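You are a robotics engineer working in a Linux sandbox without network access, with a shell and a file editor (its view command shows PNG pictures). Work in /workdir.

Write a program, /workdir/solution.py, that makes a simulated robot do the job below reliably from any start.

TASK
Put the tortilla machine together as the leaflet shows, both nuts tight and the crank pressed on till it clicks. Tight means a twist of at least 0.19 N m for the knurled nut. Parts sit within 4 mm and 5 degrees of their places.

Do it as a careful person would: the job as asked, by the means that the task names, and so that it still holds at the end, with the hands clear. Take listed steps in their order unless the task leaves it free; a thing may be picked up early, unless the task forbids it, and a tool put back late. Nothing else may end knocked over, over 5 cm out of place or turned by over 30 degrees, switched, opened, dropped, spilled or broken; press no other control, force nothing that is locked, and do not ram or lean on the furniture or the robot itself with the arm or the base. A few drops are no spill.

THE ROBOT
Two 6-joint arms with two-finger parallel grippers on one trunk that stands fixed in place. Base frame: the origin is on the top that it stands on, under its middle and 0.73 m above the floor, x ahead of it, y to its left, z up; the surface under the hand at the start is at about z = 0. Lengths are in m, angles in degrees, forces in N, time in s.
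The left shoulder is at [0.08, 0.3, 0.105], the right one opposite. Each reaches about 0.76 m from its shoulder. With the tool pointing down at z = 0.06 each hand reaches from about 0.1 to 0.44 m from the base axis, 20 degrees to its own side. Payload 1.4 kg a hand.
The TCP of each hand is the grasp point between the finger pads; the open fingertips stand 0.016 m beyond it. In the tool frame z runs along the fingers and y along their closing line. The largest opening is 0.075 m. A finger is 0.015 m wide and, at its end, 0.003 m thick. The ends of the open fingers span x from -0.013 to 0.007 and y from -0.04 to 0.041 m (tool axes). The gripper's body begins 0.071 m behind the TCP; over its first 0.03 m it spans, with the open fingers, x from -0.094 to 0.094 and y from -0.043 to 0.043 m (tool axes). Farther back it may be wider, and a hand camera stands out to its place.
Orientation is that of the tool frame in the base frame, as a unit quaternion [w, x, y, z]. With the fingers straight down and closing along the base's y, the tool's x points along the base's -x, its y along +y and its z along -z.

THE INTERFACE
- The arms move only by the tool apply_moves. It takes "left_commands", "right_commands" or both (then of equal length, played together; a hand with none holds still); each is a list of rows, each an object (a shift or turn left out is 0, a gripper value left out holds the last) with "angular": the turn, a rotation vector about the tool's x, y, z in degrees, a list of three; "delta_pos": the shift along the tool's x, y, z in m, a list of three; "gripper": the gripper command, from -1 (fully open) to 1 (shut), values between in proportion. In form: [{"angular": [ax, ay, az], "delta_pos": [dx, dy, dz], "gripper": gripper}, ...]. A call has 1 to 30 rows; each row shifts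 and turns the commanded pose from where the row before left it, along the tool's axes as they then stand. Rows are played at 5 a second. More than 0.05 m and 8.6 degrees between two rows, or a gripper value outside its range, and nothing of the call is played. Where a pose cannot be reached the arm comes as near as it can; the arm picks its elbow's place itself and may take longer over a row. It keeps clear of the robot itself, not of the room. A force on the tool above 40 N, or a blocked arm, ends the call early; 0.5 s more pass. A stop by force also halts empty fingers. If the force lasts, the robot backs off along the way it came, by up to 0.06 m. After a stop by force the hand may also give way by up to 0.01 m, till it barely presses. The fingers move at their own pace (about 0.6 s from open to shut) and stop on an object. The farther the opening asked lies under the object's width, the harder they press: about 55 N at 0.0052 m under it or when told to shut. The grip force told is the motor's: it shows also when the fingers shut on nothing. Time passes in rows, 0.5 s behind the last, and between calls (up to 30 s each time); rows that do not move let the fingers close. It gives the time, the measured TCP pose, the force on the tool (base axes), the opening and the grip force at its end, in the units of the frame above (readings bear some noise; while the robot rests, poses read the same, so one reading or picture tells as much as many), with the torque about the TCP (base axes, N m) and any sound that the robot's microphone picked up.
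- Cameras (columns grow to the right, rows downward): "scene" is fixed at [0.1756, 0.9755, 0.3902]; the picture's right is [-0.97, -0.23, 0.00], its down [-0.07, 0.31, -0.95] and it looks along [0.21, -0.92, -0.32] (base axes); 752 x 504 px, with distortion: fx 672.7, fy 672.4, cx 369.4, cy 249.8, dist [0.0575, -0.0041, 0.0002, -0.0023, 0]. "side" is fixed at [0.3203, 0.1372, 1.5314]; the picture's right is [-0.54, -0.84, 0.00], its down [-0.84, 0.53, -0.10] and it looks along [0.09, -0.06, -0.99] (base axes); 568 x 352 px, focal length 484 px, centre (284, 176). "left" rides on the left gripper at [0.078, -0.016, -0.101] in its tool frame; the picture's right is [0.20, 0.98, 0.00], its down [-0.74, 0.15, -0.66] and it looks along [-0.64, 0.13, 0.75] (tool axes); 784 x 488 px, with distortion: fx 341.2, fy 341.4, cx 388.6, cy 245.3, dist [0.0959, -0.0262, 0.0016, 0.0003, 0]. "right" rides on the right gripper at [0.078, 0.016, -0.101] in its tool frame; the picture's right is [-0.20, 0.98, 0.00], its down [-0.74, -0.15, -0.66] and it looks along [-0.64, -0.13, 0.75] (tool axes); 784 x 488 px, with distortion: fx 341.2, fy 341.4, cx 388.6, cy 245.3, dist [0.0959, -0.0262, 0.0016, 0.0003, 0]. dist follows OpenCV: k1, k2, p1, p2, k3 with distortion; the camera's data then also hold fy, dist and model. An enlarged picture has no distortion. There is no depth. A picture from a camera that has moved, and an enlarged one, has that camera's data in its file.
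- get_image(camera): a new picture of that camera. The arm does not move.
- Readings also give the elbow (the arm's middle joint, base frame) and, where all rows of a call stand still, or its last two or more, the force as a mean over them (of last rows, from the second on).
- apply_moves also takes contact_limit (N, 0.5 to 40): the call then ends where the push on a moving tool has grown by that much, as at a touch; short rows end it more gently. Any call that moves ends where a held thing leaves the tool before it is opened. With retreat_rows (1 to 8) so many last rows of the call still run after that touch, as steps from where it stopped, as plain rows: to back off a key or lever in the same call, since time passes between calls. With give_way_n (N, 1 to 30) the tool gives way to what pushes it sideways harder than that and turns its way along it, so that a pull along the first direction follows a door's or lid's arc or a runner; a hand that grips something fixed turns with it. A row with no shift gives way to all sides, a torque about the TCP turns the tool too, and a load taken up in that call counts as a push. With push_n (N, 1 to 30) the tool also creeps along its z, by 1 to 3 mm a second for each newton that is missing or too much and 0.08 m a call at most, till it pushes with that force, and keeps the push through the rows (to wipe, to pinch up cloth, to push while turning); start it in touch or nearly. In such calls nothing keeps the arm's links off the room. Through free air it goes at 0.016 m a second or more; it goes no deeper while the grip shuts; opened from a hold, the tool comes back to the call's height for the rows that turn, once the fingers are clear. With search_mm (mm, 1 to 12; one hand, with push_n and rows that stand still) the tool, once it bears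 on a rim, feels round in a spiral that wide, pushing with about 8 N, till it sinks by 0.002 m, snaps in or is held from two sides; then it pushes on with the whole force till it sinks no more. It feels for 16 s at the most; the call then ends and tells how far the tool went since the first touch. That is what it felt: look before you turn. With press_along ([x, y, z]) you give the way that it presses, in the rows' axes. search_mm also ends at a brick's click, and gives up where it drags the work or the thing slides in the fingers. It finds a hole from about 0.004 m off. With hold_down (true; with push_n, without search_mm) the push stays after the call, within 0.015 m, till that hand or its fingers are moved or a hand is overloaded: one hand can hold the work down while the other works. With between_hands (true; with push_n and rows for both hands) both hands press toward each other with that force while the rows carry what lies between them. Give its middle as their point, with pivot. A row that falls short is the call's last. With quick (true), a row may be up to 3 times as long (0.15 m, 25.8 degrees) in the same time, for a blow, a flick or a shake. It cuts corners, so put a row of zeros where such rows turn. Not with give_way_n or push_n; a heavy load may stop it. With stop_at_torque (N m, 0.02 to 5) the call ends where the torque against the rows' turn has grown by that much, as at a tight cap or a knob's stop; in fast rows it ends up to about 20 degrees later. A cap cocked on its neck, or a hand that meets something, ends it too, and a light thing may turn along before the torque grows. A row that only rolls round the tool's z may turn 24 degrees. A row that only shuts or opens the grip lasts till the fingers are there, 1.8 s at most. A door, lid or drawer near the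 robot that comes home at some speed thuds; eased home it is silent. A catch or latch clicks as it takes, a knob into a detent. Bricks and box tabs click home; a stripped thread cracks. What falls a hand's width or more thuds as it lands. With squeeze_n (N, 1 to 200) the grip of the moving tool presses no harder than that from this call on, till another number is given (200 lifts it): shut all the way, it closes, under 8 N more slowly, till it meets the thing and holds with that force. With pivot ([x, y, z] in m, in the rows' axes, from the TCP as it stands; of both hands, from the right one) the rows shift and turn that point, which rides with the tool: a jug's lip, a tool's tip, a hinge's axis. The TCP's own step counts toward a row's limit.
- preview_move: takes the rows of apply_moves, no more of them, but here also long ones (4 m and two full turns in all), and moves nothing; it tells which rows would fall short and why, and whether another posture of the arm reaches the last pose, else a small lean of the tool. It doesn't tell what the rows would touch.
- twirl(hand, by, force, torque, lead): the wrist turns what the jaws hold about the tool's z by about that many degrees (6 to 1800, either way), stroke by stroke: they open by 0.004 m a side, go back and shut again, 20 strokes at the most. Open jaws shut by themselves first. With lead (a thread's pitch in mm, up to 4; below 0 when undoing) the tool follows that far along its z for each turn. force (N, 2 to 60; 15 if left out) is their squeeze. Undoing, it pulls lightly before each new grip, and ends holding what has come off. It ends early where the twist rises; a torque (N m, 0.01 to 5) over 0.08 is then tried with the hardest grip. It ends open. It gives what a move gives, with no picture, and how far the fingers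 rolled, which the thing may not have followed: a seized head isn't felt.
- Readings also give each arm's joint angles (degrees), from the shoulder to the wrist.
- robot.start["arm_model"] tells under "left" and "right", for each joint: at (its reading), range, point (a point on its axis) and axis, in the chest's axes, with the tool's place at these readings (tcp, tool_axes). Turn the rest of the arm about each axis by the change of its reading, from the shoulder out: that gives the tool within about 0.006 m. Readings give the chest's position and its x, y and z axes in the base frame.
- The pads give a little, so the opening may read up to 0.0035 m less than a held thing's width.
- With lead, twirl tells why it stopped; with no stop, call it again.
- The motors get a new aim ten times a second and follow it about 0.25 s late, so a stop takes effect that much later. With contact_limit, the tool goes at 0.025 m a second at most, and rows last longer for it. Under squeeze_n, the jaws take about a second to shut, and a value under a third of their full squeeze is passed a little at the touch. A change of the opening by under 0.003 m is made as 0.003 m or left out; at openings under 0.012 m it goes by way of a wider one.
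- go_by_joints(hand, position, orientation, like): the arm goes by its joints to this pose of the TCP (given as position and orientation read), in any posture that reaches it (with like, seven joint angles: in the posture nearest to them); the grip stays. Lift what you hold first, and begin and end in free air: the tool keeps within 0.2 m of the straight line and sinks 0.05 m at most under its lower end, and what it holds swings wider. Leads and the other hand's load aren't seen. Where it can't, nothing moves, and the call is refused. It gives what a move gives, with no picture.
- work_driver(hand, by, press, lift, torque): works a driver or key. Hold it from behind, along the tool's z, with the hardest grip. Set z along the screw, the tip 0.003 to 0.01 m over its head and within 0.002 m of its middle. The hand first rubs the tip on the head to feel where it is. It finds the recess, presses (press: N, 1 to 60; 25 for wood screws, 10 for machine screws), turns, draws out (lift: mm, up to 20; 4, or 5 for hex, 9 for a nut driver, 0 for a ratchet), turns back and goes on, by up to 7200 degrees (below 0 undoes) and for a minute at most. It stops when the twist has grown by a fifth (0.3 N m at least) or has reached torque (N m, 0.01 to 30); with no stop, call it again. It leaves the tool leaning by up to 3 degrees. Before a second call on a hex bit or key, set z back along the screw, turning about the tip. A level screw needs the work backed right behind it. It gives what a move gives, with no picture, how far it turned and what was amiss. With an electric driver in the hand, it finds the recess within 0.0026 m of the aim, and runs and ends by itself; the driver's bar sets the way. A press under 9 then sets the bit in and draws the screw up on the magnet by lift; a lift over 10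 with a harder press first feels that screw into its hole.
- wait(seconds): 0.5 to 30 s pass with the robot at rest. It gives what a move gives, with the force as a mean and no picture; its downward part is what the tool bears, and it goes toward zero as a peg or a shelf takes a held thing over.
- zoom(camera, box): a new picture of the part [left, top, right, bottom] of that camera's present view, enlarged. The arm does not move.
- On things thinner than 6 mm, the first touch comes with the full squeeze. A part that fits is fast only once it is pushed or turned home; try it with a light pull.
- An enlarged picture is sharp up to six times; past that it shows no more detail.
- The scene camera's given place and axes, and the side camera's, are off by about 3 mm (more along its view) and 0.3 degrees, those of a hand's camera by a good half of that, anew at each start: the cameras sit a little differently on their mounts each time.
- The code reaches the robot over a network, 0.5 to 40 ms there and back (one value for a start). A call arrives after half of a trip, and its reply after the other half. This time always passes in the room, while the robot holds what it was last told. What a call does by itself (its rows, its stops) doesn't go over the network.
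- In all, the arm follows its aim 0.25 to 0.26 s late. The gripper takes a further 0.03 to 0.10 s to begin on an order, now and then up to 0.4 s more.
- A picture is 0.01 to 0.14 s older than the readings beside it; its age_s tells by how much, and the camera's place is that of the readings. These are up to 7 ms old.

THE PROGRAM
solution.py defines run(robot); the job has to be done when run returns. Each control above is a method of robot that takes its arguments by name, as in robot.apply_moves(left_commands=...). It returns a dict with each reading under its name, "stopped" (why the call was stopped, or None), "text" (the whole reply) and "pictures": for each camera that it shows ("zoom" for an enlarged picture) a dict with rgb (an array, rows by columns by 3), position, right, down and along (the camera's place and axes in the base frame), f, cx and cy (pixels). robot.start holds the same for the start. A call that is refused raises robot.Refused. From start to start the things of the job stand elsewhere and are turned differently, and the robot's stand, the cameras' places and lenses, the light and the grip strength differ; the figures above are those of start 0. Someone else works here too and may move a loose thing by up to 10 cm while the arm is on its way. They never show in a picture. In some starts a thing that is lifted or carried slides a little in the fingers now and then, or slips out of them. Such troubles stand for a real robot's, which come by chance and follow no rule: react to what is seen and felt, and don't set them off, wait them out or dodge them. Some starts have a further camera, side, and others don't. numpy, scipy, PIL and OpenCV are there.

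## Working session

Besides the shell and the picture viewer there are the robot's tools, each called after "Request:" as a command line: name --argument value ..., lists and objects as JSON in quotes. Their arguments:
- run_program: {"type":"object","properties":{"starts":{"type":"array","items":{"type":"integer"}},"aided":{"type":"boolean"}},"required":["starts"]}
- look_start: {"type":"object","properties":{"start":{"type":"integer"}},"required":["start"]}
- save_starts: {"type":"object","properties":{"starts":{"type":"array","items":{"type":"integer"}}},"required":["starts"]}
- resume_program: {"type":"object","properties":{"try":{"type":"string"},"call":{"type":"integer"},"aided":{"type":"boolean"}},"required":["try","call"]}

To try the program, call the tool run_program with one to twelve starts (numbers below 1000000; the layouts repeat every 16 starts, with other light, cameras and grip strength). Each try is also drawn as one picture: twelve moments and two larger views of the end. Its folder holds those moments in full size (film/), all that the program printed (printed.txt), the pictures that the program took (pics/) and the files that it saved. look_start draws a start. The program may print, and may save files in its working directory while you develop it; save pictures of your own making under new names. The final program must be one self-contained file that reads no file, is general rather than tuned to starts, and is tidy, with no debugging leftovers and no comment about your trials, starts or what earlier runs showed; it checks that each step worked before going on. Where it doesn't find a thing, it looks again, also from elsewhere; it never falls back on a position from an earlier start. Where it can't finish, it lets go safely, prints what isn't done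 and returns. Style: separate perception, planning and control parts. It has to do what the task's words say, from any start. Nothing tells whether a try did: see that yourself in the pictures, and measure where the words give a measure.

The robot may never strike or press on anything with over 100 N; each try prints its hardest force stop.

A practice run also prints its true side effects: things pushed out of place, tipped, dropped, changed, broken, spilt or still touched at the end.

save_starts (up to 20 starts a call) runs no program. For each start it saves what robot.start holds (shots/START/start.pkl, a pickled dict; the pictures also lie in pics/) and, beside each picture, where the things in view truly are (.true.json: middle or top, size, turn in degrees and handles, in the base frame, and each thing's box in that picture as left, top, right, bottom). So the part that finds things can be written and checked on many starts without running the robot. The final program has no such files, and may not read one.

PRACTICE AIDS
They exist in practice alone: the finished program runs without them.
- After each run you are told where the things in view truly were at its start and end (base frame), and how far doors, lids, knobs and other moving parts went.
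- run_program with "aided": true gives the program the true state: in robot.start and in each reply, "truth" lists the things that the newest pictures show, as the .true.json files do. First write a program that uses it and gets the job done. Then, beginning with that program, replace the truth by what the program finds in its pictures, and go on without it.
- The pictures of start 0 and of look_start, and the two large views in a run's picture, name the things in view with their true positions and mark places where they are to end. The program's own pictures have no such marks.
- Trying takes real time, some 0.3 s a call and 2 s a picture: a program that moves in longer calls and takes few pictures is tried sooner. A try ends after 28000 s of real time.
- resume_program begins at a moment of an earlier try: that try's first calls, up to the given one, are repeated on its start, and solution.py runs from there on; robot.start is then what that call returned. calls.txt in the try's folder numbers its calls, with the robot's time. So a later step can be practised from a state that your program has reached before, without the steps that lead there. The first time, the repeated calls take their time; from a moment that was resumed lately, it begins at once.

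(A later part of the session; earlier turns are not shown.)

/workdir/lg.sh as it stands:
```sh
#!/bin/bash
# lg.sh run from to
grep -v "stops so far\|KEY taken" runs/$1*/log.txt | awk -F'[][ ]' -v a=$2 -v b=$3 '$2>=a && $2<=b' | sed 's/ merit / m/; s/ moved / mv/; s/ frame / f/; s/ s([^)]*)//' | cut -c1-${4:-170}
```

Request:
run_program --starts '[1,5,7,10,15]'

```text
start 1: the program ran to its end; ended at 923 s after 527 calls; force stops 0; side effects: none; picture: runs/024_start1/film.png
truly, at the start (base frame, m): tortilla machine frame middle [0.325, 0.045, 0.062], turned -90.0 degrees; white roller middle [0.375, 0.353, 0.035], turned -180.0 degrees; blue roller middle [0.295, 0.364, 0.035], turned -180.0 degrees; bearing bar middle [0.44, 0.24, 0.022], turned -90.0 degrees; bearing bar middle [0.454, 0.166, 0.022], turned 86.0 degrees; gear guard middle [0.469, 0.385, 0.058], turned 0.0 degrees; dough hopper middle [0.459, -0.188, 0.034], turned -81.0 degrees; hopper lid middle [0.487, -0.379, 0.025], turned -48.0 degrees; tortilla slide middle [0.332, -0.2, 0.023], turned -81.0 degrees; knurled nut middle [0.345, 0.2, 0.016], turned -90.0 degrees; knurled nut middle [0.289, 0.2, 0.016], turned -90.0 degrees; machine crank middle [0.358, -0.355, 0.018], turned 9.0 degrees; parts board middle [0.38, 0.315, 0.02], turned -90.0 degrees; parts board middle [0.399, -0.265, 0.004], turned -81.0 degrees; tortilla machine leaflet middle [0.625, 0.3, 0.133], turned -90.0 degrees; glass cloth middle [0.665, -0.192, 0.151], its own corners [[0.763, -0.255, 0.049], [0.587, -0.117, 0.047], [0.576, -0.129, 0.05], [0.745, -0.27, 0.05]], 13% lying open
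truly, at the end (base frame, m): tortilla machine frame middle [0.325, 0.045, 0.062], turned -90.0 degrees; white roller middle [0.349, 0.025, 0.08], turned -180.0 degrees; blue roller middle [0.302, 0.038, 0.08], turned -180.0 degrees; bearing bar middle [0.325, -0.035, 0.099], turned -90.0 degrees; bearing bar middle [0.325, 0.102, 0.099], turned 81.0 degrees; gear guard middle [0.151, 0.004, 0.002], turned -90.0 degrees; dough hopper middle [0.459, -0.188, 0.034], turned -81.0 degrees; hopper lid middle [0.487, -0.379, 0.025], turned -48.0 degrees; tortilla slide middle [0.332, -0.2, 0.023], turned -81.0 degrees; knurled nut middle [0.325, 0.101, 0.12], turned -27.0 degrees; knurled nut middle [0.325, -0.035, 0.12], turned -69.0 degrees; machine crank middle [0.358, -0.355, 0.018], turned 9.0 degrees; parts board middle [0.38, 0.315, 0.02], turned -90.0 degrees; parts board middle [0.399, -0.265, 0.004], turned -81.0 degrees; tortilla machine leaflet middle [0.625, 0.3, 0.133], turned -90.0 degrees; pot cloth middle [0.656, -0.434, 0.222], its own corners [[0.739, -0.352, 0.134], [0.563, -0.482, 0.12], [0.57, -0.512, 0.143], [0.751, -0.377, 0.127]], 14% lying open
truly, parts that move: second towel arm turns from 0 (shut) to 122 (open) degrees: 77 at the start, 77 to 77 on the way, 77 at the end
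gear guard: the gear guard does not go in
gear guard: the gear guard does not go in
gear guard: the gear guard is not where it was
gear guard: the gear guard cannot be gripped where it lies
gear guard: the gear guard cannot be gripped where it lies
gear guard: the gear guard cannot be gripped where it lies

start 5: the program ran to its end; ended at 875 s after 473 calls; force stops 0; side effects: none; picture: runs/024_start5/film.png
truly, at the start (base frame, m): tortilla machine frame middle [0.325, 0.045, 0.062], turned -90.0 degrees; white roller middle [0.375, 0.353, 0.035], turned -180.0 degrees; blue roller middle [0.295, 0.364, 0.035], turned -180.0 degrees; bearing bar middle [0.44, 0.24, 0.022], turned -90.0 degrees; bearing bar middle [0.44, 0.188, 0.022], turned -90.0 degrees; gear guard middle [0.469, 0.385, 0.058], turned 0.0 degrees; dough hopper middle [0.485, -0.192, 0.034], turned -98.0 degrees; hopper lid middle [0.51, -0.352, 0.025], turned 50.0 degrees; tortilla slide middle [0.36, -0.167, 0.023], turned -98.0 degrees; knurled nut middle [0.345, 0.2, 0.016], turned -90.0 degrees; knurled nut middle [0.289, 0.2, 0.016], turned -90.0 degrees; machine crank middle [0.342, -0.324, 0.018], turned -8.0 degrees; parts board middle [0.38, 0.315, 0.02], turned -90.0 degrees; parts board middle [0.406, -0.249, 0.004], turned -98.0 degrees; tortilla machine leaflet middle [0.625, 0.3, 0.133], turned -90.0 degrees; glass cloth middle [0.665, -0.192, 0.151], its own corners [[0.763, -0.255, 0.049], [0.587, -0.117, 0.047], [0.576, -0.129, 0.05], [0.745, -0.27, 0.05]], 13% lying open
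truly, at the end (base frame, m): tortilla machine frame middle [0.326, 0.045, 0.062], turned -91.0 degrees; white roller middle [0.35, 0.025, 0.08], turned 179.0 degrees; blue roller middle [0.303, 0.036, 0.08], turned 179.0 degrees; bearing bar middle [0.325, -0.035, 0.099], turned -90.0 degrees; bearing bar middle [0.327, 0.101, 0.1], turned -91.0 degrees; gear guard middle [0.383, 0.228, 0.014], turned -70.0 degrees; dough hopper middle [0.485, -0.192, 0.034], turned -98.0 degrees; hopper lid middle [0.51, -0.352, 0.025], turned 50.0 degrees; tortilla slide middle [0.36, -0.167, 0.023], turned -98.0 degrees; knurled nut middle [0.327, 0.101, 0.12], turned -154.0 degrees; knurled nut middle [0.325, -0.035, 0.12], turned 78.0 degrees; machine crank middle [0.342, -0.324, 0.018], turned -8.0 degrees; parts board middle [0.38, 0.315, 0.02], turned -90.0 degrees; parts board middle [0.406, -0.249, 0.004], turned -98.0 degrees; pot cloth middle [0.656, -0.434, 0.222], its own corners [[0.739, -0.352, 0.134], [0.563, -0.482, 0.12], [0.57, -0.512, 0.143], [0.751, -0.377, 0.127]], 14% lying open; tortilla machine leaflet middle [0.625, 0.3, 0.133], turned -90.0 degrees
truly, parts that move: second towel arm turns from 0 (shut) to 122 (open) degrees: 77 at the start, 77 to 77 on the way, 77 at the end; third towel arm turns from 0 (shut) to 122 (open) degrees: 117 at the start, 117 to 117 on the way, 117 at the end
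nut: the nut is not where it was
gear guard: the gear guard does not go in
gear guard: the left hand was stopped (stopped in row 4 (left hand): the held thing left the tool; the commanded pose is now the measured one)
gear guard: the gear guard cannot be gripped where it lies
gear guard: the gear guard cannot be gripped where it lies
gear guard: the gear guard cannot be gripped where it lies
gear guard: the gear guard cannot be gripped where it lies

start 7: the program ran to its end; ended at 1119 s after 641 calls; force stops 0; side effects: none; picture: runs/024_start7/film.png
truly, at the start (base frame, m): tortilla machine frame middle [0.325, 0.045, 0.062], turned -90.0 degrees; white roller middle [0.375, 0.353, 0.035], turned -180.0 degrees; blue roller middle [0.295, 0.364, 0.035], turned -180.0 degrees; bearing bar middle [0.44, 0.24, 0.022], turned -90.0 degrees; bearing bar middle [0.44, 0.188, 0.022], turned -90.0 degrees; gear guard middle [0.469, 0.385, 0.058], turned 0.0 degrees; dough hopper middle [0.474, -0.188, 0.034], turned -101.0 degrees; hopper lid middle [0.502, -0.361, 0.024], turned -110.0 degrees; tortilla slide middle [0.351, -0.158, 0.023], turned -101.0 degrees; knurled nut middle [0.464, 0.287, 0.016], turned -69.0 degrees; knurled nut middle [0.289, 0.2, 0.016], turned -90.0 degrees; machine crank middle [0.324, -0.314, 0.018], turned -11.0 degrees; parts board middle [0.38, 0.315, 0.02], turned -90.0 degrees; parts board middle [0.393, -0.242, 0.004], turned -101.0 degrees; tortilla machine leaflet middle [0.621, 0.288, 0.133], turned -90.0 degrees; glass cloth middle [0.665, -0.192, 0.151], its own corners [[0.763, -0.255, 0.049], [0.587, -0.117, 0.047], [0.576, -0.129, 0.05], [0.745, -0.27, 0.05]], 13% lying open
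truly, at the end (base frame, m): tortilla machine frame middle [0.327, 0.044, 0.062], turned -89.0 degrees; white roller middle [0.351, 0.024, 0.08], turned -179.0 degrees; blue roller middle [0.304, 0.034, 0.08], turned -179.0 degrees; bearing bar middle [0.329, -0.037, 0.099], turned -90.0 degrees; bearing bar middle [0.326, 0.1, 0.099], turned -89.0 degrees; gear guard middle [0.434, 0.384, 0.032], turned -180.0 degrees; dough hopper middle [0.474, -0.188, 0.034], turned -101.0 degrees; hopper lid middle [0.502, -0.361, 0.024], turned -110.0 degrees; tortilla slide middle [0.351, -0.158, 0.023], turned -101.0 degrees; knurled nut middle [0.326, 0.1, 0.12], turned 101.0 degrees; knurled nut middle [0.329, -0.036, 0.12], turned -144.0 degrees; machine crank middle [0.324, -0.314, 0.018], turned -11.0 degrees; parts board middle [0.38, 0.315, 0.02], turned -90.0 degrees; parts board middle [0.393, -0.242, 0.004], turned -101.0 degrees; tortilla machine leaflet middle [0.621, 0.288, 0.133], turned -90.0 degrees; pot cloth middle [0.656, -0.434, 0.222], its own corners [[0.739, -0.352, 0.134], [0.563, -0.482, 0.12], [0.57, -0.512, 0.143], [0.751, -0.377, 0.127]], 14% lying open
truly, parts that move: second towel arm turns from 0 (shut) to 122 (open) degrees: 77 at the start, 77 to 77 on the way, 77 at the end; third towel arm turns from 0 (shut) to 122 (open) degrees: 117 at the start, 117 to 117 on the way, 117 at the end; lowest towel arm turns from 0 (shut) to 122 (open) degrees: 42 at the start, 42 to 42 on the way, 42 at the end
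gear guard: the gear guard does not go in
gear guard: the gear guard does not go in
gear guard: the gear guard is not where it was
gear guard: the gear guard cannot be gripped where it lies
gear guard: the gear guard cannot be gripped where it lies
gear guard: the gear guard cannot be gripped where it lies

start 10: the program ran to its end; ended at 1310 s after 779 calls; force stops 0; side effects: none; picture: runs/024_start10/film.png
truly, at the start (base frame, m): tortilla machine frame middle [0.325, 0.045, 0.062], turned -90.0 degrees; white roller middle [0.375, 0.353, 0.035], turned -180.0 degrees; blue roller middle [0.295, 0.364, 0.035], turned -180.0 degrees; bearing bar middle [0.44, 0.24, 0.022], turned -90.0 degrees; bearing bar middle [0.44, 0.188, 0.022], turned -90.0 degrees; gear guard middle [0.469, 0.385, 0.058], turned 0.0 degrees; dough hopper middle [0.475, -0.2, 0.034], turned -101.0 degrees; hopper lid middle [0.488, -0.421, 0.025], turned 137.0 degrees; tortilla slide middle [0.351, -0.17, 0.023], turned -101.0 degrees; knurled nut middle [0.456, 0.287, 0.016], turned 112.0 degrees; knurled nut middle [0.157, 0.163, 0.008], turned -97.0 degrees; machine crank middle [0.325, -0.325, 0.018], turned -11.0 degrees; parts board middle [0.38, 0.315, 0.02], turned -90.0 degrees; parts board middle [0.393, -0.254, 0.004], turned -101.0 degrees; tortilla machine leaflet middle [0.618, 0.294, 0.133], turned -90.0 degrees; glass cloth middle [0.665, -0.192, 0.151], its own corners [[0.763, -0.255, 0.049], [0.587, -0.117, 0.047], [0.576, -0.129, 0.05], [0.745, -0.27, 0.05]], 13% lying open
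truly, at the end (base frame, m): tortilla machine frame middle [0.325, 0.045, 0.062], turned -90.0 degrees; white roller middle [0.349, 0.026, 0.08], turned 180.0 degrees; blue roller middle [0.302, 0.036, 0.08], turned 180.0 degrees; bearing bar middle [0.325, -0.035, 0.099], turned -90.0 degrees; bearing bar middle [0.326, 0.101, 0.099], turned -90.0 degrees; gear guard middle [0.185, 0.151, 0.002], turned -91.0 degrees; dough hopper middle [0.475, -0.2, 0.034], turned -101.0 degrees; hopper lid middle [0.488, -0.421, 0.025], turned 137.0 degrees; tortilla slide middle [0.351, -0.17, 0.023], turned -101.0 degrees; knurled nut middle [0.325, 0.101, 0.12], turned -104.0 degrees; knurled nut middle [0.325, -0.035, 0.12], turned 174.0 degrees; machine crank middle [0.325, -0.325, 0.018], turned -11.0 degrees; parts board middle [0.38, 0.315, 0.02], turned -90.0 degrees; parts board middle [0.393, -0.254, 0.004], turned -101.0 degrees; tortilla machine leaflet middle [0.618, 0.294, 0.133], turned -90.0 degrees; pot cloth middle [0.656, -0.434, 0.222], its own corners [[0.739, -0.352, 0.134], [0.563, -0.482, 0.12], [0.57, -0.512, 0.143], [0.751, -0.377, 0.127]], 14% lying open
truly, parts that move: second towel arm turns from 0 (shut) to 122 (open) degrees: 77 at the start, 77 to 77 on the way, 77 at the end
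nut: the left hand was stopped (stopped in row 6 (left hand): the held thing left the tool; the commanded pose is now the measured one)
gear guard: the gear guard does not go in
gear guard: the gear guard does not go in
gear guard: the gear guard does not go in
gear guard: the gear guard does not go in
gear guard: the gear guard is not where it was
gear guard: the gear guard cannot be gripped where it lies

start 15: the program ran to its end; ended at 1121 s after 562 calls; force stops 0; side effects: none; picture: runs/024_start15/film.png
truly, at the start (base frame, m): tortilla machine frame middle [0.325, -0.005, 0.062], turned -90.0 degrees; white roller middle [0.379, 0.322, 0.035], turned -179.0 degrees; blue roller middle [0.299, 0.332, 0.035], turned -179.0 degrees; bearing bar middle [0.445, 0.209, 0.022], turned -90.0 degrees; bearing bar middle [0.451, 0.128, 0.018], turned -28.0 degrees; gear guard middle [0.473, 0.354, 0.058], turned 0.0 degrees; dough hopper middle [0.476, -0.215, 0.034], turned -84.0 degrees; hopper lid middle [0.503, -0.422, 0.025], turned -77.0 degrees; tortilla slide middle [0.349, -0.221, 0.023], turned -84.0 degrees; knurled nut middle [0.386, 0.126, 0.011], turned -175.0 degrees; knurled nut middle [0.294, 0.168, 0.016], turned -90.0 degrees; machine crank middle [0.369, -0.378, 0.018], turned 6.0 degrees; parts board middle [0.384, 0.284, 0.02], turned -90.0 degrees; parts board middle [0.414, -0.29, 0.004], turned -84.0 degrees; tortilla machine leaflet middle [0.625, 0.25, 0.133], turned -90.0 degrees; glass cloth middle [0.665, -0.242, 0.151], its own corners [[0.763, -0.305, 0.049], [0.587, -0.167, 0.047], [0.576, -0.179, 0.05], [0.745, -0.32, 0.05]], 13% lying open
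truly, at the end (base frame, m): tortilla machine frame middle [0.325, -0.005, 0.062], turned -90.0 degrees; white roller middle [0.349, -0.025, 0.08], turned -180.0 degrees; blue roller middle [0.302, -0.014, 0.08], turned 180.0 degrees; bearing bar middle [0.325, -0.086, 0.099], turned -90.0 degrees; bearing bar middle [0.325, 0.051, 0.1], turned 90.0 degrees; gear guard middle [0.474, 0.354, 0.058], turned 0.0 degrees; dough hopper middle [0.476, -0.215, 0.034], turned -84.0 degrees; hopper lid middle [0.503, -0.422, 0.025], turned -77.0 degrees; tortilla slide middle [0.349, -0.221, 0.023], turned -84.0 degrees; knurled nut middle [0.325, -0.085, 0.12], turned -96.0 degrees; knurled nut middle [0.328, -0.057, 0.102], turned -72.0 degrees; machine crank middle [0.369, -0.378, 0.018], turned 6.0 degrees; parts board middle [0.385, 0.284, 0.02], turned -90.0 degrees; parts board middle [0.414, -0.29, 0.004], turned -84.0 degrees; pot cloth middle [0.656, -0.484, 0.222], its own corners [[0.739, -0.402, 0.134], [0.563, -0.532, 0.12], [0.57, -0.562, 0.143], [0.751, -0.427, 0.127]], 14% lying open; second towel arm middle [0.657, -0.356, 0.28], turned to 77.0 degrees (shut 0.0, open 122.0)
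truly, parts that move: second towel arm turns from 0 (shut) to 122 (open) degrees: 77 at the start, 77 to 77 on the way, 77 at the end; lowest towel arm turns from 0 (shut) to 122 (open) degrees: 42 at the start, 42 to 42 on the way, 42 at the end
nut: the nut is not where it was
nut: the right hand was stopped (stopped in row 5 (right hand): the held thing left the tool; the commanded pose is now the measured one)
nut: no nut is to be seen
nut: no nut is to be seen
nut: no nut is to be seen
nut: no nut is to be seen
nut: no nut is to be seen
nut: no nut is to be seen
```

```bash
cd /workdir; grep -h "DONE\|FAILED\|PRINT\|STOP\|SOUND\|survey \|straight\|KEY [^t]" runs/024_start1/log.txt | cut -c1-330; ./lg.sh 024_start1 330 400 150 | grep -v stroke | head -60
```

```text
[38 49s] survey frame [ 0 -1  0] 0; whit [-2  0  2] 1; blue [-2  0  2] 0; bar [-1  1  1] 1; bar [ 0  0 -1] 2; guard [-1  1  0] 1; hopper [ 4 -2 -3] 0; lid [ 0 -1  0] 2; slide [0 0 1] 0; nut [-1  0  0] 0; nut [-1  0  0] 0; crank [ 3 -4  0] 1; board [-1  0  0] 0; board [ 1 -3  0] 0 rack [ 34. -16.]
[38 49s] == checkpoint survey cpu 59 mem 598
[64 113s] DONE white roller (23.6 0.1 80.8|-0.1 1.4 0.2)
[93 156s] DONE blue roller (-23.4 0.0 80.4|-0.2 -0.8 -0.2)
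[125 203s] DONE bearing bar (-0.6 -68.1 86.8|1.7 0.1 0.3)
[150 234s] DONE bearing bar (-0.6 68.3 87.7|0.5 0.2 0.1)
[206 368s] straighten from 1.4 (-0.1 -69.2 86.9|0.3 0.1 0.7)
[221 391s] straightened 0.9 (-0.5 -67.8 86.1|-0.1 0.0 0.4)
[242 434s] DONE nut (-0.5 -68.0 113.6|-0.1 0.1 42.6)
[316 598s] DONE nut (-0.0 68.6 113.3|0.5 -0.0 75.2)
[411 743s] PRINT gear guard: the gear guard does not go in
[499 866s] PRINT gear guard: the gear guard does not go in
[518 899s] PRINT gear guard: the gear guard is not where it was
[525 913s] PRINT gear guard: the gear guard cannot be gripped where it lies
[525 913s] PRINT gear guard: the gear guard cannot be gripped where it lies
[525 913s] PRINT gear guard: the gear guard cannot be gripped where it lies
[525 913s] FAILED gear guard 
[527 923s] UNDONE ['gear guard', 'hopper', 'lid', 'slide', 'crank']
runs/024_start1/log.txt:[333 630s]  look l gear guard m0.79  mv(-0.5 -0.7 0.5|-0.1 -0.2 -0.2) at (0.1 94.5 54.0|-0.0 -0.3 -0.3) f0.71
runs/024_start1/log.txt:[339 636s]  lower 41.5->8.0: 16.2 [ 1. -2.  3.]
runs/024_start1/log.txt:[343 648s]  wiggle False
runs/024_start1/log.txt:[345 648s]  look l gear guard m0.83  mv(-0.1 0.8 0.6|0.1 -0.3 0.2) at (0.3 95.5 28.8|-0.4 -0.8 -0.1) f0.71
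runs/024_start1/log.txt:[347 655s]  lookout True [40. -2. 95. 68. 75. 60.]
runs/024_start1/log.txt:[350 658s]  look l gear guard m0.79  mv(-0.6 -1.3 -0.0|-0.1 -0.0 -0.2) at (-1.1 95.0 52.7|0.2 0.1 -0.1) f0.66
runs/024_start1/log.txt:[351 658s]  look r gear guard m0.81  mv(0.2 0.1 -1.9|0.0 0.6 0.2) at (-0.9 95.1 50.8|0.2 0.7 0.1) f0.62
runs/024_start1/log.txt:[353 661s]  look l gear guard m0.79  mv(-0.5 -0.1 0.5|-0.3 0.1 -0.1) at (0.2 94.5 53.4|-0.2 0.1 -0.2) f0.67
runs/024_start1/log.txt:[354 661s]  look r gear guard m0.80  mv(0.1 0.1 -0.8|0.1 0.1 0.1) at (0.4 94.6 52.6|-0.1 0.2 -0.1) f0.65
runs/024_start1/log.txt:[361 668s]  lower 41.5->8.0: 14.4 [ 2. -2.  6.]
runs/024_start1/log.txt:[365 680s]  wiggle False
runs/024_start1/log.txt:[367 681s]  look l gear guard m0.82  mv(0.1 1.0 1.1|0.1 -0.2 0.2) at (-0.0 95.8 27.9|-0.2 -0.6 0.1) f0.74
runs/024_start1/log.txt:[371 687s]  look l gear guard m0.80  mv(-0.5 -0.9 0.1|-0.0 -0.1 -0.1) at (-0.9 93.9 52.8|-0.0 0.0 -0.2) f0.69
runs/024_start1/log.txt:[372 687s]  look r gear guard m0.80  mv(0.4 -0.3 -1.1|0.1 0.3 -0.0) at (-0.5 93.6 51.7|0.0 0.3 -0.2) f0.65
runs/024_start1/log.txt:[375 692s]  look l gear guard m0.82  mv(0.1 0.5 0.4|-0.1 -0.0 0.0) at (0.1 95.4 53.1|-0.0 -0.0 -0.2) f0.74
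runs/024_start1/log.txt:[376 692s]  look r gear guard m0.81  mv(0.1 -0.1 -0.6|0.1 0.1 0.0) at (0.2 95.2 52.6|0.1 0.1 -0.2) f0.65
runs/024_start1/log.txt:[383 699s]  lower 41.5->8.0: 14.8 [ 2. -2.  6.]
runs/024_start1/log.txt:[387 711s]  wiggle False
runs/024_start1/log.txt:[389 712s]  look l gear guard m0.81  mv(-0.2 1.2 0.7|-0.1 -0.1 0.2) at (0.3 95.6 28.3|-0.3 -0.2 -0.1) f0.74
runs/024_start1/log.txt:[392 716s]  look l gear guard m0.78  mv(-0.1 -0.4 -0.0|0.0 -0.1 -0.0) at (0.2 93.7 53.4|0.0 -0.3 -0.2) f0.68
runs/024_start1/log.txt:[393 716s]  look r gear guard m0.82  mv(0.4 -0.3 -0.9|0.1 0.2 -0.0) at (0.6 93.4 52.5|0.1 -0.1 -0.2) f0.65
runs/024_start1/log.txt:[396 720s]  look l gear guard m0.79  mv(-0.5 -0.4 0.4|-0.2 0.0 -0.2) at (0.2 94.3 53.7|-0.3 -0.1 -0.1) f0.72
runs/024_start1/log.txt:[397 720s]  look r gear guard m0.77  mv(0.1 0.0 -0.4|0.1 0.1 -0.0) at (0.3 94.3 53.2|-0.2 0.0 -0.1) f0.65
runs/024_start10/log.txt:[336 638s]  lower 41.5->-1.0: 4.5 [-2.  1.  5.]
runs/024_start10/log.txt:[340 650s]  wiggle False
runs/024_start10/log.txt:[342 651s]  look l gear guard m0.91  mv(-1.0 -0.2 -0.4|-0.0 0.4 -0.2) at (0.4 94.8 16.9|-0.1 -0.6 -0.0) f0.84
runs/024_start10/log.txt:[344 658s]  lookout True [40. -2. 95. 68. 75. 60.]
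runs/024_start10/log.txt:[347 662s]  look l gear guard m0.92  mv(-0.6 -0.7 -0.4|-0.0 0.3 -0.1) at (-1.0 94.4 52.8|-0.1 0.2 0.1) f0.80
runs/024_start10/log.txt:[348 662s]  look r gear guard m0.33  mv(-0.1 -1.8 1.2|-0.6 0.2 0.0) at (-1.1 92.6 54.1|-0.7 0.4 0.1) f0.64
runs/024_start10/log.txt:[350 665s]  look l gear guard m0.92  mv(-0.1 1.7 -0.9|0.3 -0.1 -0.0) at (-0.5 95.8 52.3|0.1 -0.2 -0.3) f0.79
runs/024_start10/log.txt:[351 665s]  look r gear guard m0.31  mv(0.1 -1.7 0.8|-0.5 0.2 0.0) at (-0.4 94.1 53.2|-0.5 0.0 -0.3) f0.64
runs/024_start10/log.txt:[354 670s]  look l gear guard m0.92  mv(-0.0 1.8 -0.5|0.4 -0.1 0.0) at (-0.2 95.7 52.3|0.3 -0.4 -0.0) f0.81
runs/024_start10/log.txt:[355 670s]  look r gear guard m0.34  mv(0.1 -1.7 1.1|-0.5 0.1 0.1) at (-0.0 94.0 53.3|-0.2 -0.2 0.0) f0.63
runs/024_start10/log.txt:[356 672s]  lower 41.5->-1.0: 41.0 [-2.  1.  4.]
runs/024_start10/log.txt:[358 678s]  wiggle True
runs/024_start10/log.txt:[366 685s]  lower 39.0->-1.0: 6.4 [-3. -1.  7.]
runs/024_start10/log.txt:[370 697s]  wiggle False
runs/024_start10/log.txt:[372 698s]  look l gear guard m0.91  mv(0.4 2.9 -1.2|0.5 0.1 0.1) at (-0.4 95.3 17.6|-0.4 -0.6 0.1) f0.80
runs/024_start10/log.txt:[376 705s]  look l gear guard m0.92  mv(-1.3 -0.8 -0.8|0.1 0.2 -0.2) at (-1.9 95.6 53.2|0.2 -0.1 -0.2) f0.81
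runs/024_start10/log.txt:[377 705s]  look r gear guard m0.30  mv(0.9 -0.4 0.8|0.0 0.0 -0.1) at (-1.0 95.2 53.9|0.2 -0.0 -0.4) f0.64
runs/024_start10/log.txt:[380 710s]  look l gear guard m0.92  mv(-0.8 0.5 -0.5|0.1 0.0 0.0) at (-1.6 96.1 52.3|0.2 0.0 0.0) f0.81
runs/024_start10/log.txt:[381 710s]  look r gear guard m0.30  mv(1.1 0.1 1.0|0.1 -0.1 -0.1) at (-0.5 96.2 53.4|0.3 -0.1 -0.1) f0.63
runs/024_start10/log.txt:[383 712s]  look l gear guard m0.92  mv(-1.1 -0.0 -0.7|-0.0 0.1 -0.0) at (-1.5 95.5 52.6|0.0 -0.1 0.1) f0.79
runs/024_start10/log.txt:[384 712s]  look r gear guard m0.31  mv(1.0 -0.1 0.8|0.1 -0.1 -0.0) at (-0.5 95.4 53.4|0.1 -0.2 0.0) f0.63
runs/024_start10/log.txt:[392 721s]  lower 41.5->-1.0: 6.6 [-0. -1.  4.]
runs/024_start10/log.txt:[396 733s]  wiggle False
runs/024_start10/log.txt:[398 734s]  look l gear guard m0.91  mv(-0.6 1.1 -1.3|-0.1 0.2 0.1) at (-0.0 94.9 17.8|-0.3 -0.6 -0.1) f0.82
runs/024_start15/log.txt:[331 631s]  look r bearing bar m0.74  mv(0.0 -0.1 0.0|-0.0 0.0 -0.2) at (-0.1 -69.2 86.1|-0.3 0.1 0.5) f0.71
runs/024_start15/log.txt:[333 635s]  fingers r 0.0 -> 17.0 F 50.1
runs/024_start15/log.txt:[336 638s]  look r bearing bar m0.75  mv(0.5 -0.6 0.0|-0.1 0.0 0.5) at (-0.5 -69.0 86.1|-0.1 0.0 0.5) f0.73
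runs/024_start15/log.txt:[336 638s] straightened 0.9 (-0.5 -69.0 86.1|-0.1 0.0 0.5)
runs/024_start15/log.txt:[338 643s]  look r nut m0.81  mv(0.0 0.0 0.1|-0.1 0.0 -0.1) at (-0.4 -68.0 113.1|0.1 -0.2 106.4) f0.72
runs/024_start15/log.txt:[344 653s] DONE nut (-0.4 -68.0 113.1|0.1 -0.2 106.4)
runs/024_start15/log.txt:[344 653s] == checkpoint nut cpu 112 mem 589
runs/024_start15/log.txt:[344 653s] search [330. -84. 119.] ['nut']
runs/024_start15/log.txt:[380 714s] searched; missing ['nut']
runs/024_start15/log.txt:[380 714s] PRINT nut: no nut is to be seen
runs/024_start15/log.txt:[380 714s] search [330. -84. 119.] ['nut']
```

```bash
cd /workdir; sed -i 's|runs/$1\*/log.txt|runs/$1/log.txt|' lg.sh; for s in 1 5 7 10; do grep "approach gear" runs/024_start$s/log.txt | head -1; grep -A14 "approach gear" runs/024_start$s/log.txt | grep "lower\|wiggle" | head -2; done; grep "approach gear" runs/019_start8/log.txt; cat ovs.py; ls runs/024_start1/ov | sed -n '60,90p' | tr '\n' ' '
```

```text
[321 612s] approach gear guard left c6.3 rel9.0 w12.0 (-39.4 -4.0 104.8|0.0 170.0 0.0)
[339 636s]  lower 41.5->8.0: 16.2 [ 1. -2.  3.]
[343 648s]  wiggle False
[364 704s] approach gear guard left c6.2 rel6.0 w12.0 (31.2 -4.0 104.1|0.0 160.0 0.0)
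[379 726s]  lower 41.5->5.0: 40.0 [ 4. -2.  5.]
[383 738s]  wiggle False
[422 761s] approach gear guard left c5.6 rel6.0 w12.0 (31.2 -4.0 104.1|0.0 160.0 0.0)
[443 794s]  lower 41.5->5.0: 38.5 [1. 1. 4.]
[447 805s]  wiggle False
[313 607s] approach gear guard left c5.1 rel0.0 w4.0 (-50.2 0.0 89.3|169.1 0.0 61.6)
[336 638s]  lower 41.5->-1.0: 4.5 [-2.  1.  5.]
[340 650s]  wiggle False
[313 593s] approach gear guard left c7.0 rel1.5 w12.0 (-39.4 -4.0 104.8|0.0 170.0 0.0)
import sys,cv2,numpy as np,glob
run=glob.glob('runs/%s*'%sys.argv[1])[0]; ims=[]
crop='c' in sys.argv
for n in [a for a in sys.argv[2:] if a.isdigit()]:
    im=cv2.imread('%s/ov/%04d.jpg'%(run,int(n)))
    if crop: im=cv2.resize(im[120:420,160:640],(784,488),interpolation=cv2.INTER_CUBIC)
    cv2.putText(im,n,(5,20),0,0.7,(255,0,255),2); ims.append(im)
while len(ims)%2 and len(ims)>1: ims.append(ims[0]*0)
cv2.imwrite('v/a.jpg',ims[0] if len(ims)==1 else np.vstack([np.hstack(ims[i:i+2]) for i in range(0,len(ims),2)]))
0205.jpg 0208.jpg 0210.jpg 0215.jpg 0221.jpg 0223.jpg 0227.jpg 0230.jpg 0236.jpg 0245.jpg 0247.jpg 0253.jpg 0255.jpg 0258.jpg 0267.jpg 0270.jpg 0272.jpg 0280.jpg 0287.jpg 0294.jpg 0297.jpg 0303.jpg 0309.jpg 0319.jpg 0321.jpg 0327.jpg 0329.jpg 0333.jpg 0345.jpg 0350.jpg 0351.jpg 
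```

```bash
cd /workdir; sed -i "s|glob.glob('runs/%s\*'%sys.argv\[1\])\[0\]|'runs/'+sys.argv[1]|" ovs.py; python ovs.py 024_start1 333 345 351 354; ./lg.sh 024_start5 362 400 150 | grep -v stroke | head -24
```

```text
[362 702s]  look l gear guard m0.91  mv(-1.9 -1.0 0.2|-0.1 -0.0 0.1) at (141.2 350.9 9.6|0.3 -0.3 90.5) f-0.00
[364 704s]  look l gear guard m0.90  mv(-1.2 0.4 0.2|0.1 0.1 0.3) at (140.9 349.6 9.9|0.4 -0.1 90.8) f-0.00
[364 704s] approach gear guard left c6.2 rel6.0 w12.0 (31.2 -4.0 104.1|0.0 160.0 0.0)
[368 711s]  fingers l 0.0 -> 11.9 F 54.6
[370 713s]  look l gear guard m0.77  mv(2.0 0.7 -0.2|0.4 -1.3 -0.1) at (140.8 351.2 36.1|-0.5 -4.5 90.4) f-0.00
[372 718s]  look l gear guard m0.83  mv(0.9 -3.1 -1.3|-0.1 0.9 0.6) at (0.9 91.5 60.9|-0.5 0.9 0.2) f0.57
[374 720s]  look l gear guard m0.88  mv(-1.1 6.0 1.1|5.0 -0.3 0.4) at (-2.0 101.6 54.1|5.0 -0.4 0.1) f0.55
[377 724s]  look l gear guard m0.89  mv(-0.4 -0.3 -0.6|0.8 0.0 -0.1) at (-0.4 95.7 52.5|0.9 0.0 -0.2) f0.44
[379 726s]  lower 41.5->5.0: 40.0 [ 4. -2.  5.]
[383 738s]  wiggle False
[385 739s]  look l gear guard m0.89  mv(0.3 1.0 0.5|0.4 0.1 0.1) at (3.6 95.9 50.6|0.1 -1.0 0.4) f-0.33
[388 748s]  lookout True [ 50.  -2.  95.  68.  75. -60.]
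[389 748s]  look l gear guard m0.89  mv(-0.9 0.2 0.3|0.2 0.2 -0.1) at (-1.0 95.8 53.7|0.1 0.2 -0.2) f-0.36
[390 748s]  look r gear guard m0.73  mv(3.6 1.5 -1.3|1.1 0.6 -0.0) at (2.6 97.3 52.4|1.2 0.8 -0.3) f0.67
[392 751s]  look l gear guard m0.88  mv(-1.3 -0.3 -0.3|-0.3 0.4 -0.1) at (-1.0 95.0 53.0|-0.2 0.1 0.1) f-0.00
[393 751s]  look r gear guard m0.73  mv(3.0 2.7 0.0|1.2 -0.9 -0.1) at (2.1 97.7 53.0|1.1 -0.8 -0.1) f0.65
[396 755s]  look l gear guard m0.88  mv(-1.9 -0.5 -0.4|-0.5 0.5 -0.4) at (-2.3 97.2 53.1|-0.1 0.3 -0.3) f-0.35
[397 755s]  look r gear guard m0.81  mv(1.2 1.5 0.2|1.1 -0.3 0.1) at (-1.0 98.7 53.3|1.0 0.0 -0.2) f0.65
[399 758s]  lower 41.5->5.0: 38.1 [3. 0. 5.]
```

View /workdir/v/a.jpg

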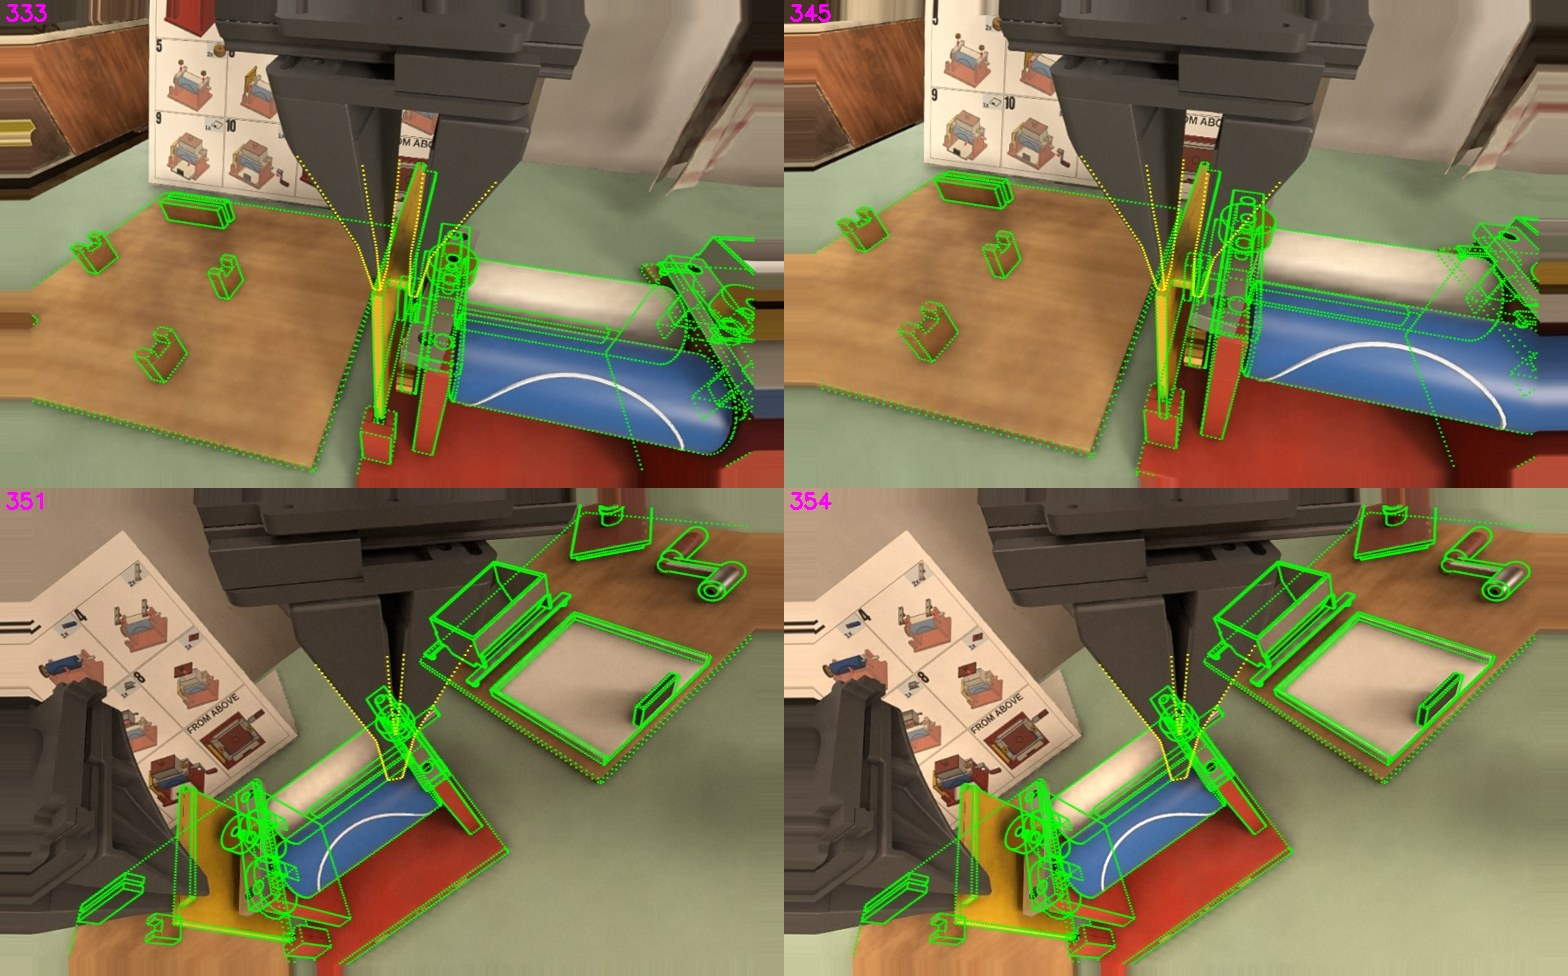

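```bash
cd /workdir; ls runs/024_start1/ runs/024_start1/pics | head -20 | tr '\n' ' '; ls runs/024_start1/pics | grep -e "^3[3-9]" | grep png | tr '\n' ' '; ./lg.sh 024_start1 243 331 160 | grep -v stroke | tail -22
```

```text
runs/024_start1/: calls.txt film film.png log.txt moves.pkl ov pics printed.txt solution.py st  runs/024_start1/pics: 000_left.json 000_left.png 000_right.json 000_right.png 000_scene.json 000_scene.png 000_side.json 332_left.png 336_left.png 342_left.png 348_left.png 359_left.png 361_left.png 367_left.png 369_left.png 374_left.png 386_left.png 391_left.png 392_right.png 395_left.png 396_right.png [255 456s]  look l nut m0.77  mv(1.2 -0.3 -0.9|-0.2 -0.3 0.0) at (1.0 69.6 136.2|-0.4 -0.3 74.6) f0.64
[258 459s]  look l nut m0.79  mv(-1.0 0.3 0.2|-0.2 -0.0 -0.1) at (0.5 68.3 126.0|-0.1 -0.1 74.9) f0.74
[260 461s]  lower 7.0->-1.0: 3.4 [ 2. -1.  3.]
[264 473s]  wiggle True
[265 474s]  lower 1.4->-1.0: -0.8 [-2.  2. -2.]
[267 474s]  look l nut m0.78  mv(0.6 -0.4 0.1|-0.2 0.1 0.1) at (-0.3 68.4 118.7|-0.1 0.3 74.8) f0.72
[270 478s]  look l nut m0.79  mv(-0.0 0.1 -0.2|0.3 -0.8 0.0) at (-0.4 68.4 118.5|0.6 -0.2 74.8) f0.49
[272 480s]  look l nut m0.84  mv(0.1 -0.1 0.1|0.1 0.0 0.1) at (-0.2 68.4 118.6|0.7 -0.2 74.9) f0.64
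[280 507s]  look l nut m0.82  mv(0.0 -0.0 0.3|-0.1 0.1 0.1) at (-0.2 68.4 117.5|0.5 -0.1 75.0) f0.61
[287 531s]  look l nut m0.84  mv(0.0 -0.0 0.0|0.1 0.1 0.1) at (-0.1 68.4 116.1|0.5 -0.0 75.1) f0.71
[294 556s]  look l nut m0.82  mv(0.0 -0.0 0.0|-0.0 0.0 0.1) at (-0.1 68.5 114.7|0.5 -0.0 75.2) f0.56
[297 564s]  look l nut m0.81  mv(0.1 -0.0 -0.1|0.0 -0.0 0.0) at (-0.1 68.5 114.2|0.5 -0.0 75.3) f0.59
[303 576s]  look l nut m0.81  mv(0.0 -0.0 -0.0|-0.0 -0.0 -0.0) at (-0.0 68.5 113.7|0.5 -0.1 75.2) f0.64
[309 587s]  look l nut m0.82  mv(0.0 -0.0 0.0|0.0 0.0 -0.0) at (-0.0 68.6 113.3|0.5 -0.0 75.2) f0.62
[316 598s] DONE nut (-0.0 68.6 113.3|0.5 -0.0 75.2)
[316 598s] == checkpoint nut cpu 93 mem 598
[319 610s]  look l gear guard m0.83  mv(-2.3 1.8 0.1|0.1 0.0 0.3) at (139.6 352.7 9.9|0.3 0.1 90.5) f-0.00
[321 612s]  look l gear guard m0.84  mv(0.1 -0.1 0.1|0.0 -0.0 -0.2) at (139.7 352.8 10.0|0.3 0.0 90.3) f-0.00
[321 612s] approach gear guard left c6.3 rel9.0 w12.0 (-39.4 -4.0 104.8|0.0 170.0 0.0)
[325 618s]  fingers l 0.0 -> 11.8 F 54.1
[327 620s]  look l gear guard m0.88  mv(0.4 -0.1 -0.2|-0.4 -0.4 0.3) at (139.3 352.9 37.2|-0.8 -2.0 90.6) f-0.00
[329 624s]  look l gear guard m0.78  mv(0.1 0.3 0.1|-0.1 0.0 0.1) at (2.3 93.1 63.0|-0.3 -0.5 -0.2) f0.63
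```

```bash
cd /workdir; cat > crop.py <<'EOF'
"""crop.py out-size run file:x0,y0,x1,y1 ... (coordinates as in the overlay, i.e. turned by 180)"""
import sys,cv2,numpy as np
run=sys.argv[1]; ims=[]
for a in sys.argv[2:]:
    f,b=a.split(':'); x0,y0,x1,y1=map(int,b.split(','))
    im=cv2.imread('runs/%s/pics/%s.png'%(run,f))[::-1,::-1][y0:y1,x0:x1]
    s=min(520/im.shape[1],480/im.shape[0]); im=cv2.resize(im,None,fx=s,fy=s,interpolation=cv2.INTER_CUBIC)
    c=np.zeros((480,520,3),np.uint8); c[:im.shape[0],:im.shape[1]]=im; cv2.putText(c,f,(5,20),0,0.6,(255,0,255),2); ims.append(c)
while len(ims)>3 and len(ims)%3: ims.append(ims[0]*0)
cv2.imwrite('v/a.jpg',np.vstack([np.hstack(ims[i:i+3]) for i in range(0,len(ims),3)]))
EOF
ls runs/024_start1/pics | grep png | sort -n | sed -n '75,100p' | tr '\n' ' '; python crop.py 024_start1 348_left:280,200,520,440 374_left:300,160,560,470 386_left:300,160,560,470
```

```text
287_left.png 290_left.png 293_left.png 302_left.png 305_left.png 308_left.png 317_left.png 324_left.png 332_left.png 336_left.png 342_left.png 348_left.png 359_left.png 361_left.png 367_left.png 369_left.png 374_left.png 386_left.png 391_left.png 392_right.png 395_left.png 396_right.png 409_left.png 413_left.png 414_right.png 417_left.png 
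```

View /workdir/v/a.jpg

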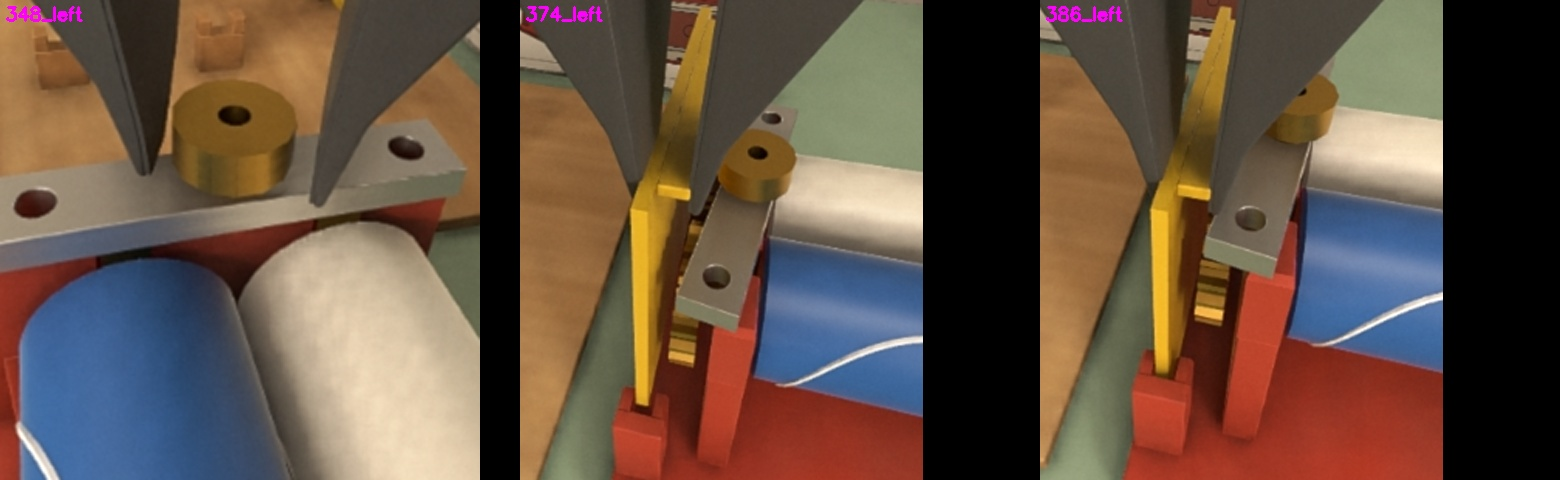

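```bash
cd /workdir; python crop.py 024_start1 302_left:220,180,560,440 305_left:220,180,560,440 308_left:220,180,560,440 317_left:220,180,560,440 324_left:220,180,560,440 332_left:220,180,560,440 ; ./lg.sh 024_start1 272 316 200 | cut -c1-130 | head -44
```

```text
[272 480s]  look l nut m0.84  mv(0.1 -0.1 0.1|0.1 0.0 0.1) at (-0.2 68.4 118.6|0.7 -0.2 74.9) f0.64
[274 486s]  stroke 17 [-1.6, 1.3, -0.4] [-0.03, -0.04, 0.05] 23.2 lag (-0.3 -0.5 -0.8|-0.2 -0.2 -0.3)
[275 490s]  stroke 16 [1.5, -2.3, 1.3] [0.05, 0.04, 0.0] 31.9 lag (2.4 -0.5 -0.5|0.3 -0.0 -0.1)
[276 494s]  stroke 17 [-4.7, 2.3, 0.4] [-0.02, -0.12, 0.06] 22.4 lag (0.8 -0.1 -0.1|-0.2 0.3 -0.3)
[277 499s]  stroke 16 [2.2, -1.3, 1.3] [0.01, 0.03, -0.04] 32.3 lag (0.8 -0.7 0.2|-0.2 -0.2 -0.1)
[278 503s]  stroke 17 [-1.5, 0.9, 0.1] [0.19, 0.19, -0.03] 23.6 lag (0.2 -0.1 0.6|-0.1 -0.0 -0.4)
[279 507s]  stroke 16 [1.3, -0.3, 0.6] [0.02, 0.04, -0.03] 31.5 lag (1.3 -0.1 -0.6|0.1 0.1 0.3)
[280 507s]  look l nut m0.82  mv(0.0 -0.0 0.3|-0.1 0.1 0.1) at (-0.2 68.4 117.5|0.5 -0.1 75.0) f0.61
[281 511s]  stroke 17 [-1.5, 1.2, 0.2] [-0.17, -0.28, 0.02] 23.9 lag (1.4 -0.0 0.6|-0.2 0.2 -0.3)
[282 515s]  stroke 16 [1.6, -1.2, 0.3] [0.0, 0.02, 0.0] 31.9 lag (1.2 0.6 1.6|-0.2 -0.1 -0.1)
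[283 519s]  stroke 17 [-1.7, -0.1, -0.1] [0.02, -0.14, 0.05] 22.4 lag (1.0 0.3 1.5|0.1 0.2 -0.4)
[284 523s]  stroke 16 [2.1, -1.8, 1.6] [0.02, 0.01, -0.04] 32.3 lag (0.4 -0.2 -0.0|0.2 0.0 -0.2)
[285 527s]  stroke 17 [-3.1, 1.4, 0.0] [-0.08, -0.24, 0.03] 23.2 lag (0.3 0.2 0.4|0.0 -0.1 -0.3)
[286 531s]  stroke 16 [0.4, -0.5, -0.1] [0.02, -0.01, -0.04] 32.3 lag (0.3 0.3 -0.3|0.0 -0.1 0.2)
[287 531s]  look l nut m0.84  mv(0.0 -0.0 0.0|0.1 0.1 0.1) at (-0.1 68.4 116.1|0.5 -0.0 75.1) f0.71
[288 535s]  stroke 17 [-2.8, -0.1, 0.0] [-0.04, -0.06, 0.05] 23.9 lag (0.2 0.3 0.8|0.1 -0.2 -0.3)
[289 539s]  stroke 16 [0.5, 0.2, -0.7] [0.02, -0.01, -0.04] 31.9 lag (0.4 -1.3 -0.6|0.2 0.0 -0.1)
[290 543s]  stroke 17 [-0.3, -1.5, 1.3] [0.04, -0.01, 0.08] 23.2 lag (0.4 0.1 -0.2|-0.1 -0.1 -0.5)
[291 548s]  stroke 16 [-1.1, 1.5, -0.9] [0.0, -0.01, -0.05] 32.3 lag (1.4 0.3 1.6|-0.2 -0.1 0.2)
[292 552s]  stroke 17 [-2.4, 1.3, -0.3] [-0.01, -0.26, 0.04] 22.4 lag (1.3 0.3 1.9|0.1 0.3 -0.2)
[293 556s]  stroke 16 [1.1, -0.6, 0.7] [0.02, 0.02, -0.04] 32.3 lag (1.2 -1.3 0.4|0.0 0.1 -0.2)
[294 556s]  look l nut m0.82  mv(0.0 -0.0 0.0|-0.0 0.0 0.1) at (-0.1 68.5 114.7|0.5 -0.0 75.2) f0.56
[295 560s]  stroke 17 [-1.8, 0.7, -0.1] [0.13, 0.09, 0.04] 23.6 lag (1.9 0.4 1.0|0.4 0.2 -0.0)
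[296 564s]  stroke 16 [0.6, -0.8, 0.2] [0.01, 0.02, -0.01] 31.5 lag (0.4 -0.5 -1.6|0.1 0.1 -0.3)
[297 564s]  look l nut m0.81  mv(0.1 -0.0 -0.1|0.0 -0.0 0.0) at (-0.1 68.5 114.2|0.5 -0.0 75.3) f0.59
[298 567s]  stroke 7 [0.5, -0.2, 0.7] [-0.1, -0.05, 0.04] 23.9 lag (-0.4 0.7 -0.6|-0.1 0.2 -0.3)
[299 568s]  stroke 6 [-1.0, 0.2, 0.4] [-0.07, 0.09, 0.05] 23.9 lag (0.3 0.5 -1.1|0.2 -0.1 -0.2)
[300 570s]  stroke 6 [-1.7, 0.4, -0.3] [-0.05, -0.24, 0.05] 23.9 lag (0.2 0.1 -0.9|0.1 -0.3 -0.3)
[301 572s]  stroke 4 [-1.2, 0.3, -0.5] [0.18, 0.28, 0.07] 23.9 lag (0.1 0.2 -1.1|-0.5 -0.6 -0.5)
[302 576s]  stroke 16 [1.6, -0.9, 1.7] [0.05, 0.02, -0.01] 31.9 lag (-0.6 0.9 -1.1|0.3 0.1 0.1)
[303 576s]  look l nut m0.81  mv(0.0 -0.0 -0.0|-0.0 -0.0 -0.0) at (-0.0 68.5 113.7|0.5 -0.1 75.2) f0.64
[304 578s]  stroke 7 [0.3, 1.5, 0.6] [0.01, -0.03, 0.0] 22.4 lag (-0.7 0.2 0.0|0.2 -0.2 0.1)
[305 580s]  stroke 6 [-2.1, -1.9, 0.2] [0.37, -0.07, 0.09] 22.4 lag (-1.2 0.5 -0.4|0.2 -0.1 -0.4)
[306 581s]  stroke 6 [-1.9, 0.5, 0.2] [0.01, -0.2, 0.04] 22.4 lag (-1.3 0.2 -0.1|0.1 -0.5 -0.5)
[307 583s]  stroke 4 [-2.2, 0.6, -0.7] [-0.04, -0.16, 0.02] 22.4 lag (-1.1 0.4 0.1|0.0 -0.6 0.1)
[308 587s]  stroke 16 [5.4, -4.3, 6.0] [-0.01, 0.19, 0.03] 32.3 lag (1.0 -0.3 1.0|0.1 0.1 0.4)
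[309 587s]  look l nut m0.82  mv(0.0 -0.0 0.0|0.0 0.0 -0.0) at (-0.0 68.6 113.3|0.5 -0.0 75.2) f0.62
[310 589s]  stroke 7 [1.4, -2.4, 0.6] [0.3, 0.05, 0.07] 23.2 lag (-0.8 0.3 1.6|-0.2 0.3 -0.3)
[311 591s]  stroke 6 [1.1, -1.0, 0.8] [-0.03, 0.17, 0.06] 23.2 lag (0.1 0.8 1.4|0.3 -0.3 -0.4)
[312 592s]  stroke 6 [-1.9, 0.6, -0.1] [0.13, 0.12, 0.14] 23.2 lag (-0.6 -0.1 1.5|0.2 -0.4 -1.3)
[313 594s]  stroke 4 [-0.1, -2.5, 1.5] [0.17, 0.0, 0.45] 22.8 lag (-0.4 0.4 1.3|-0.3 -0.7 -3.1)
[316 598s] DONE nut (-0.0 68.6 113.3|0.5 -0.0 75.2)
[316 598s] == checkpoint nut cpu 93 mem 598
```

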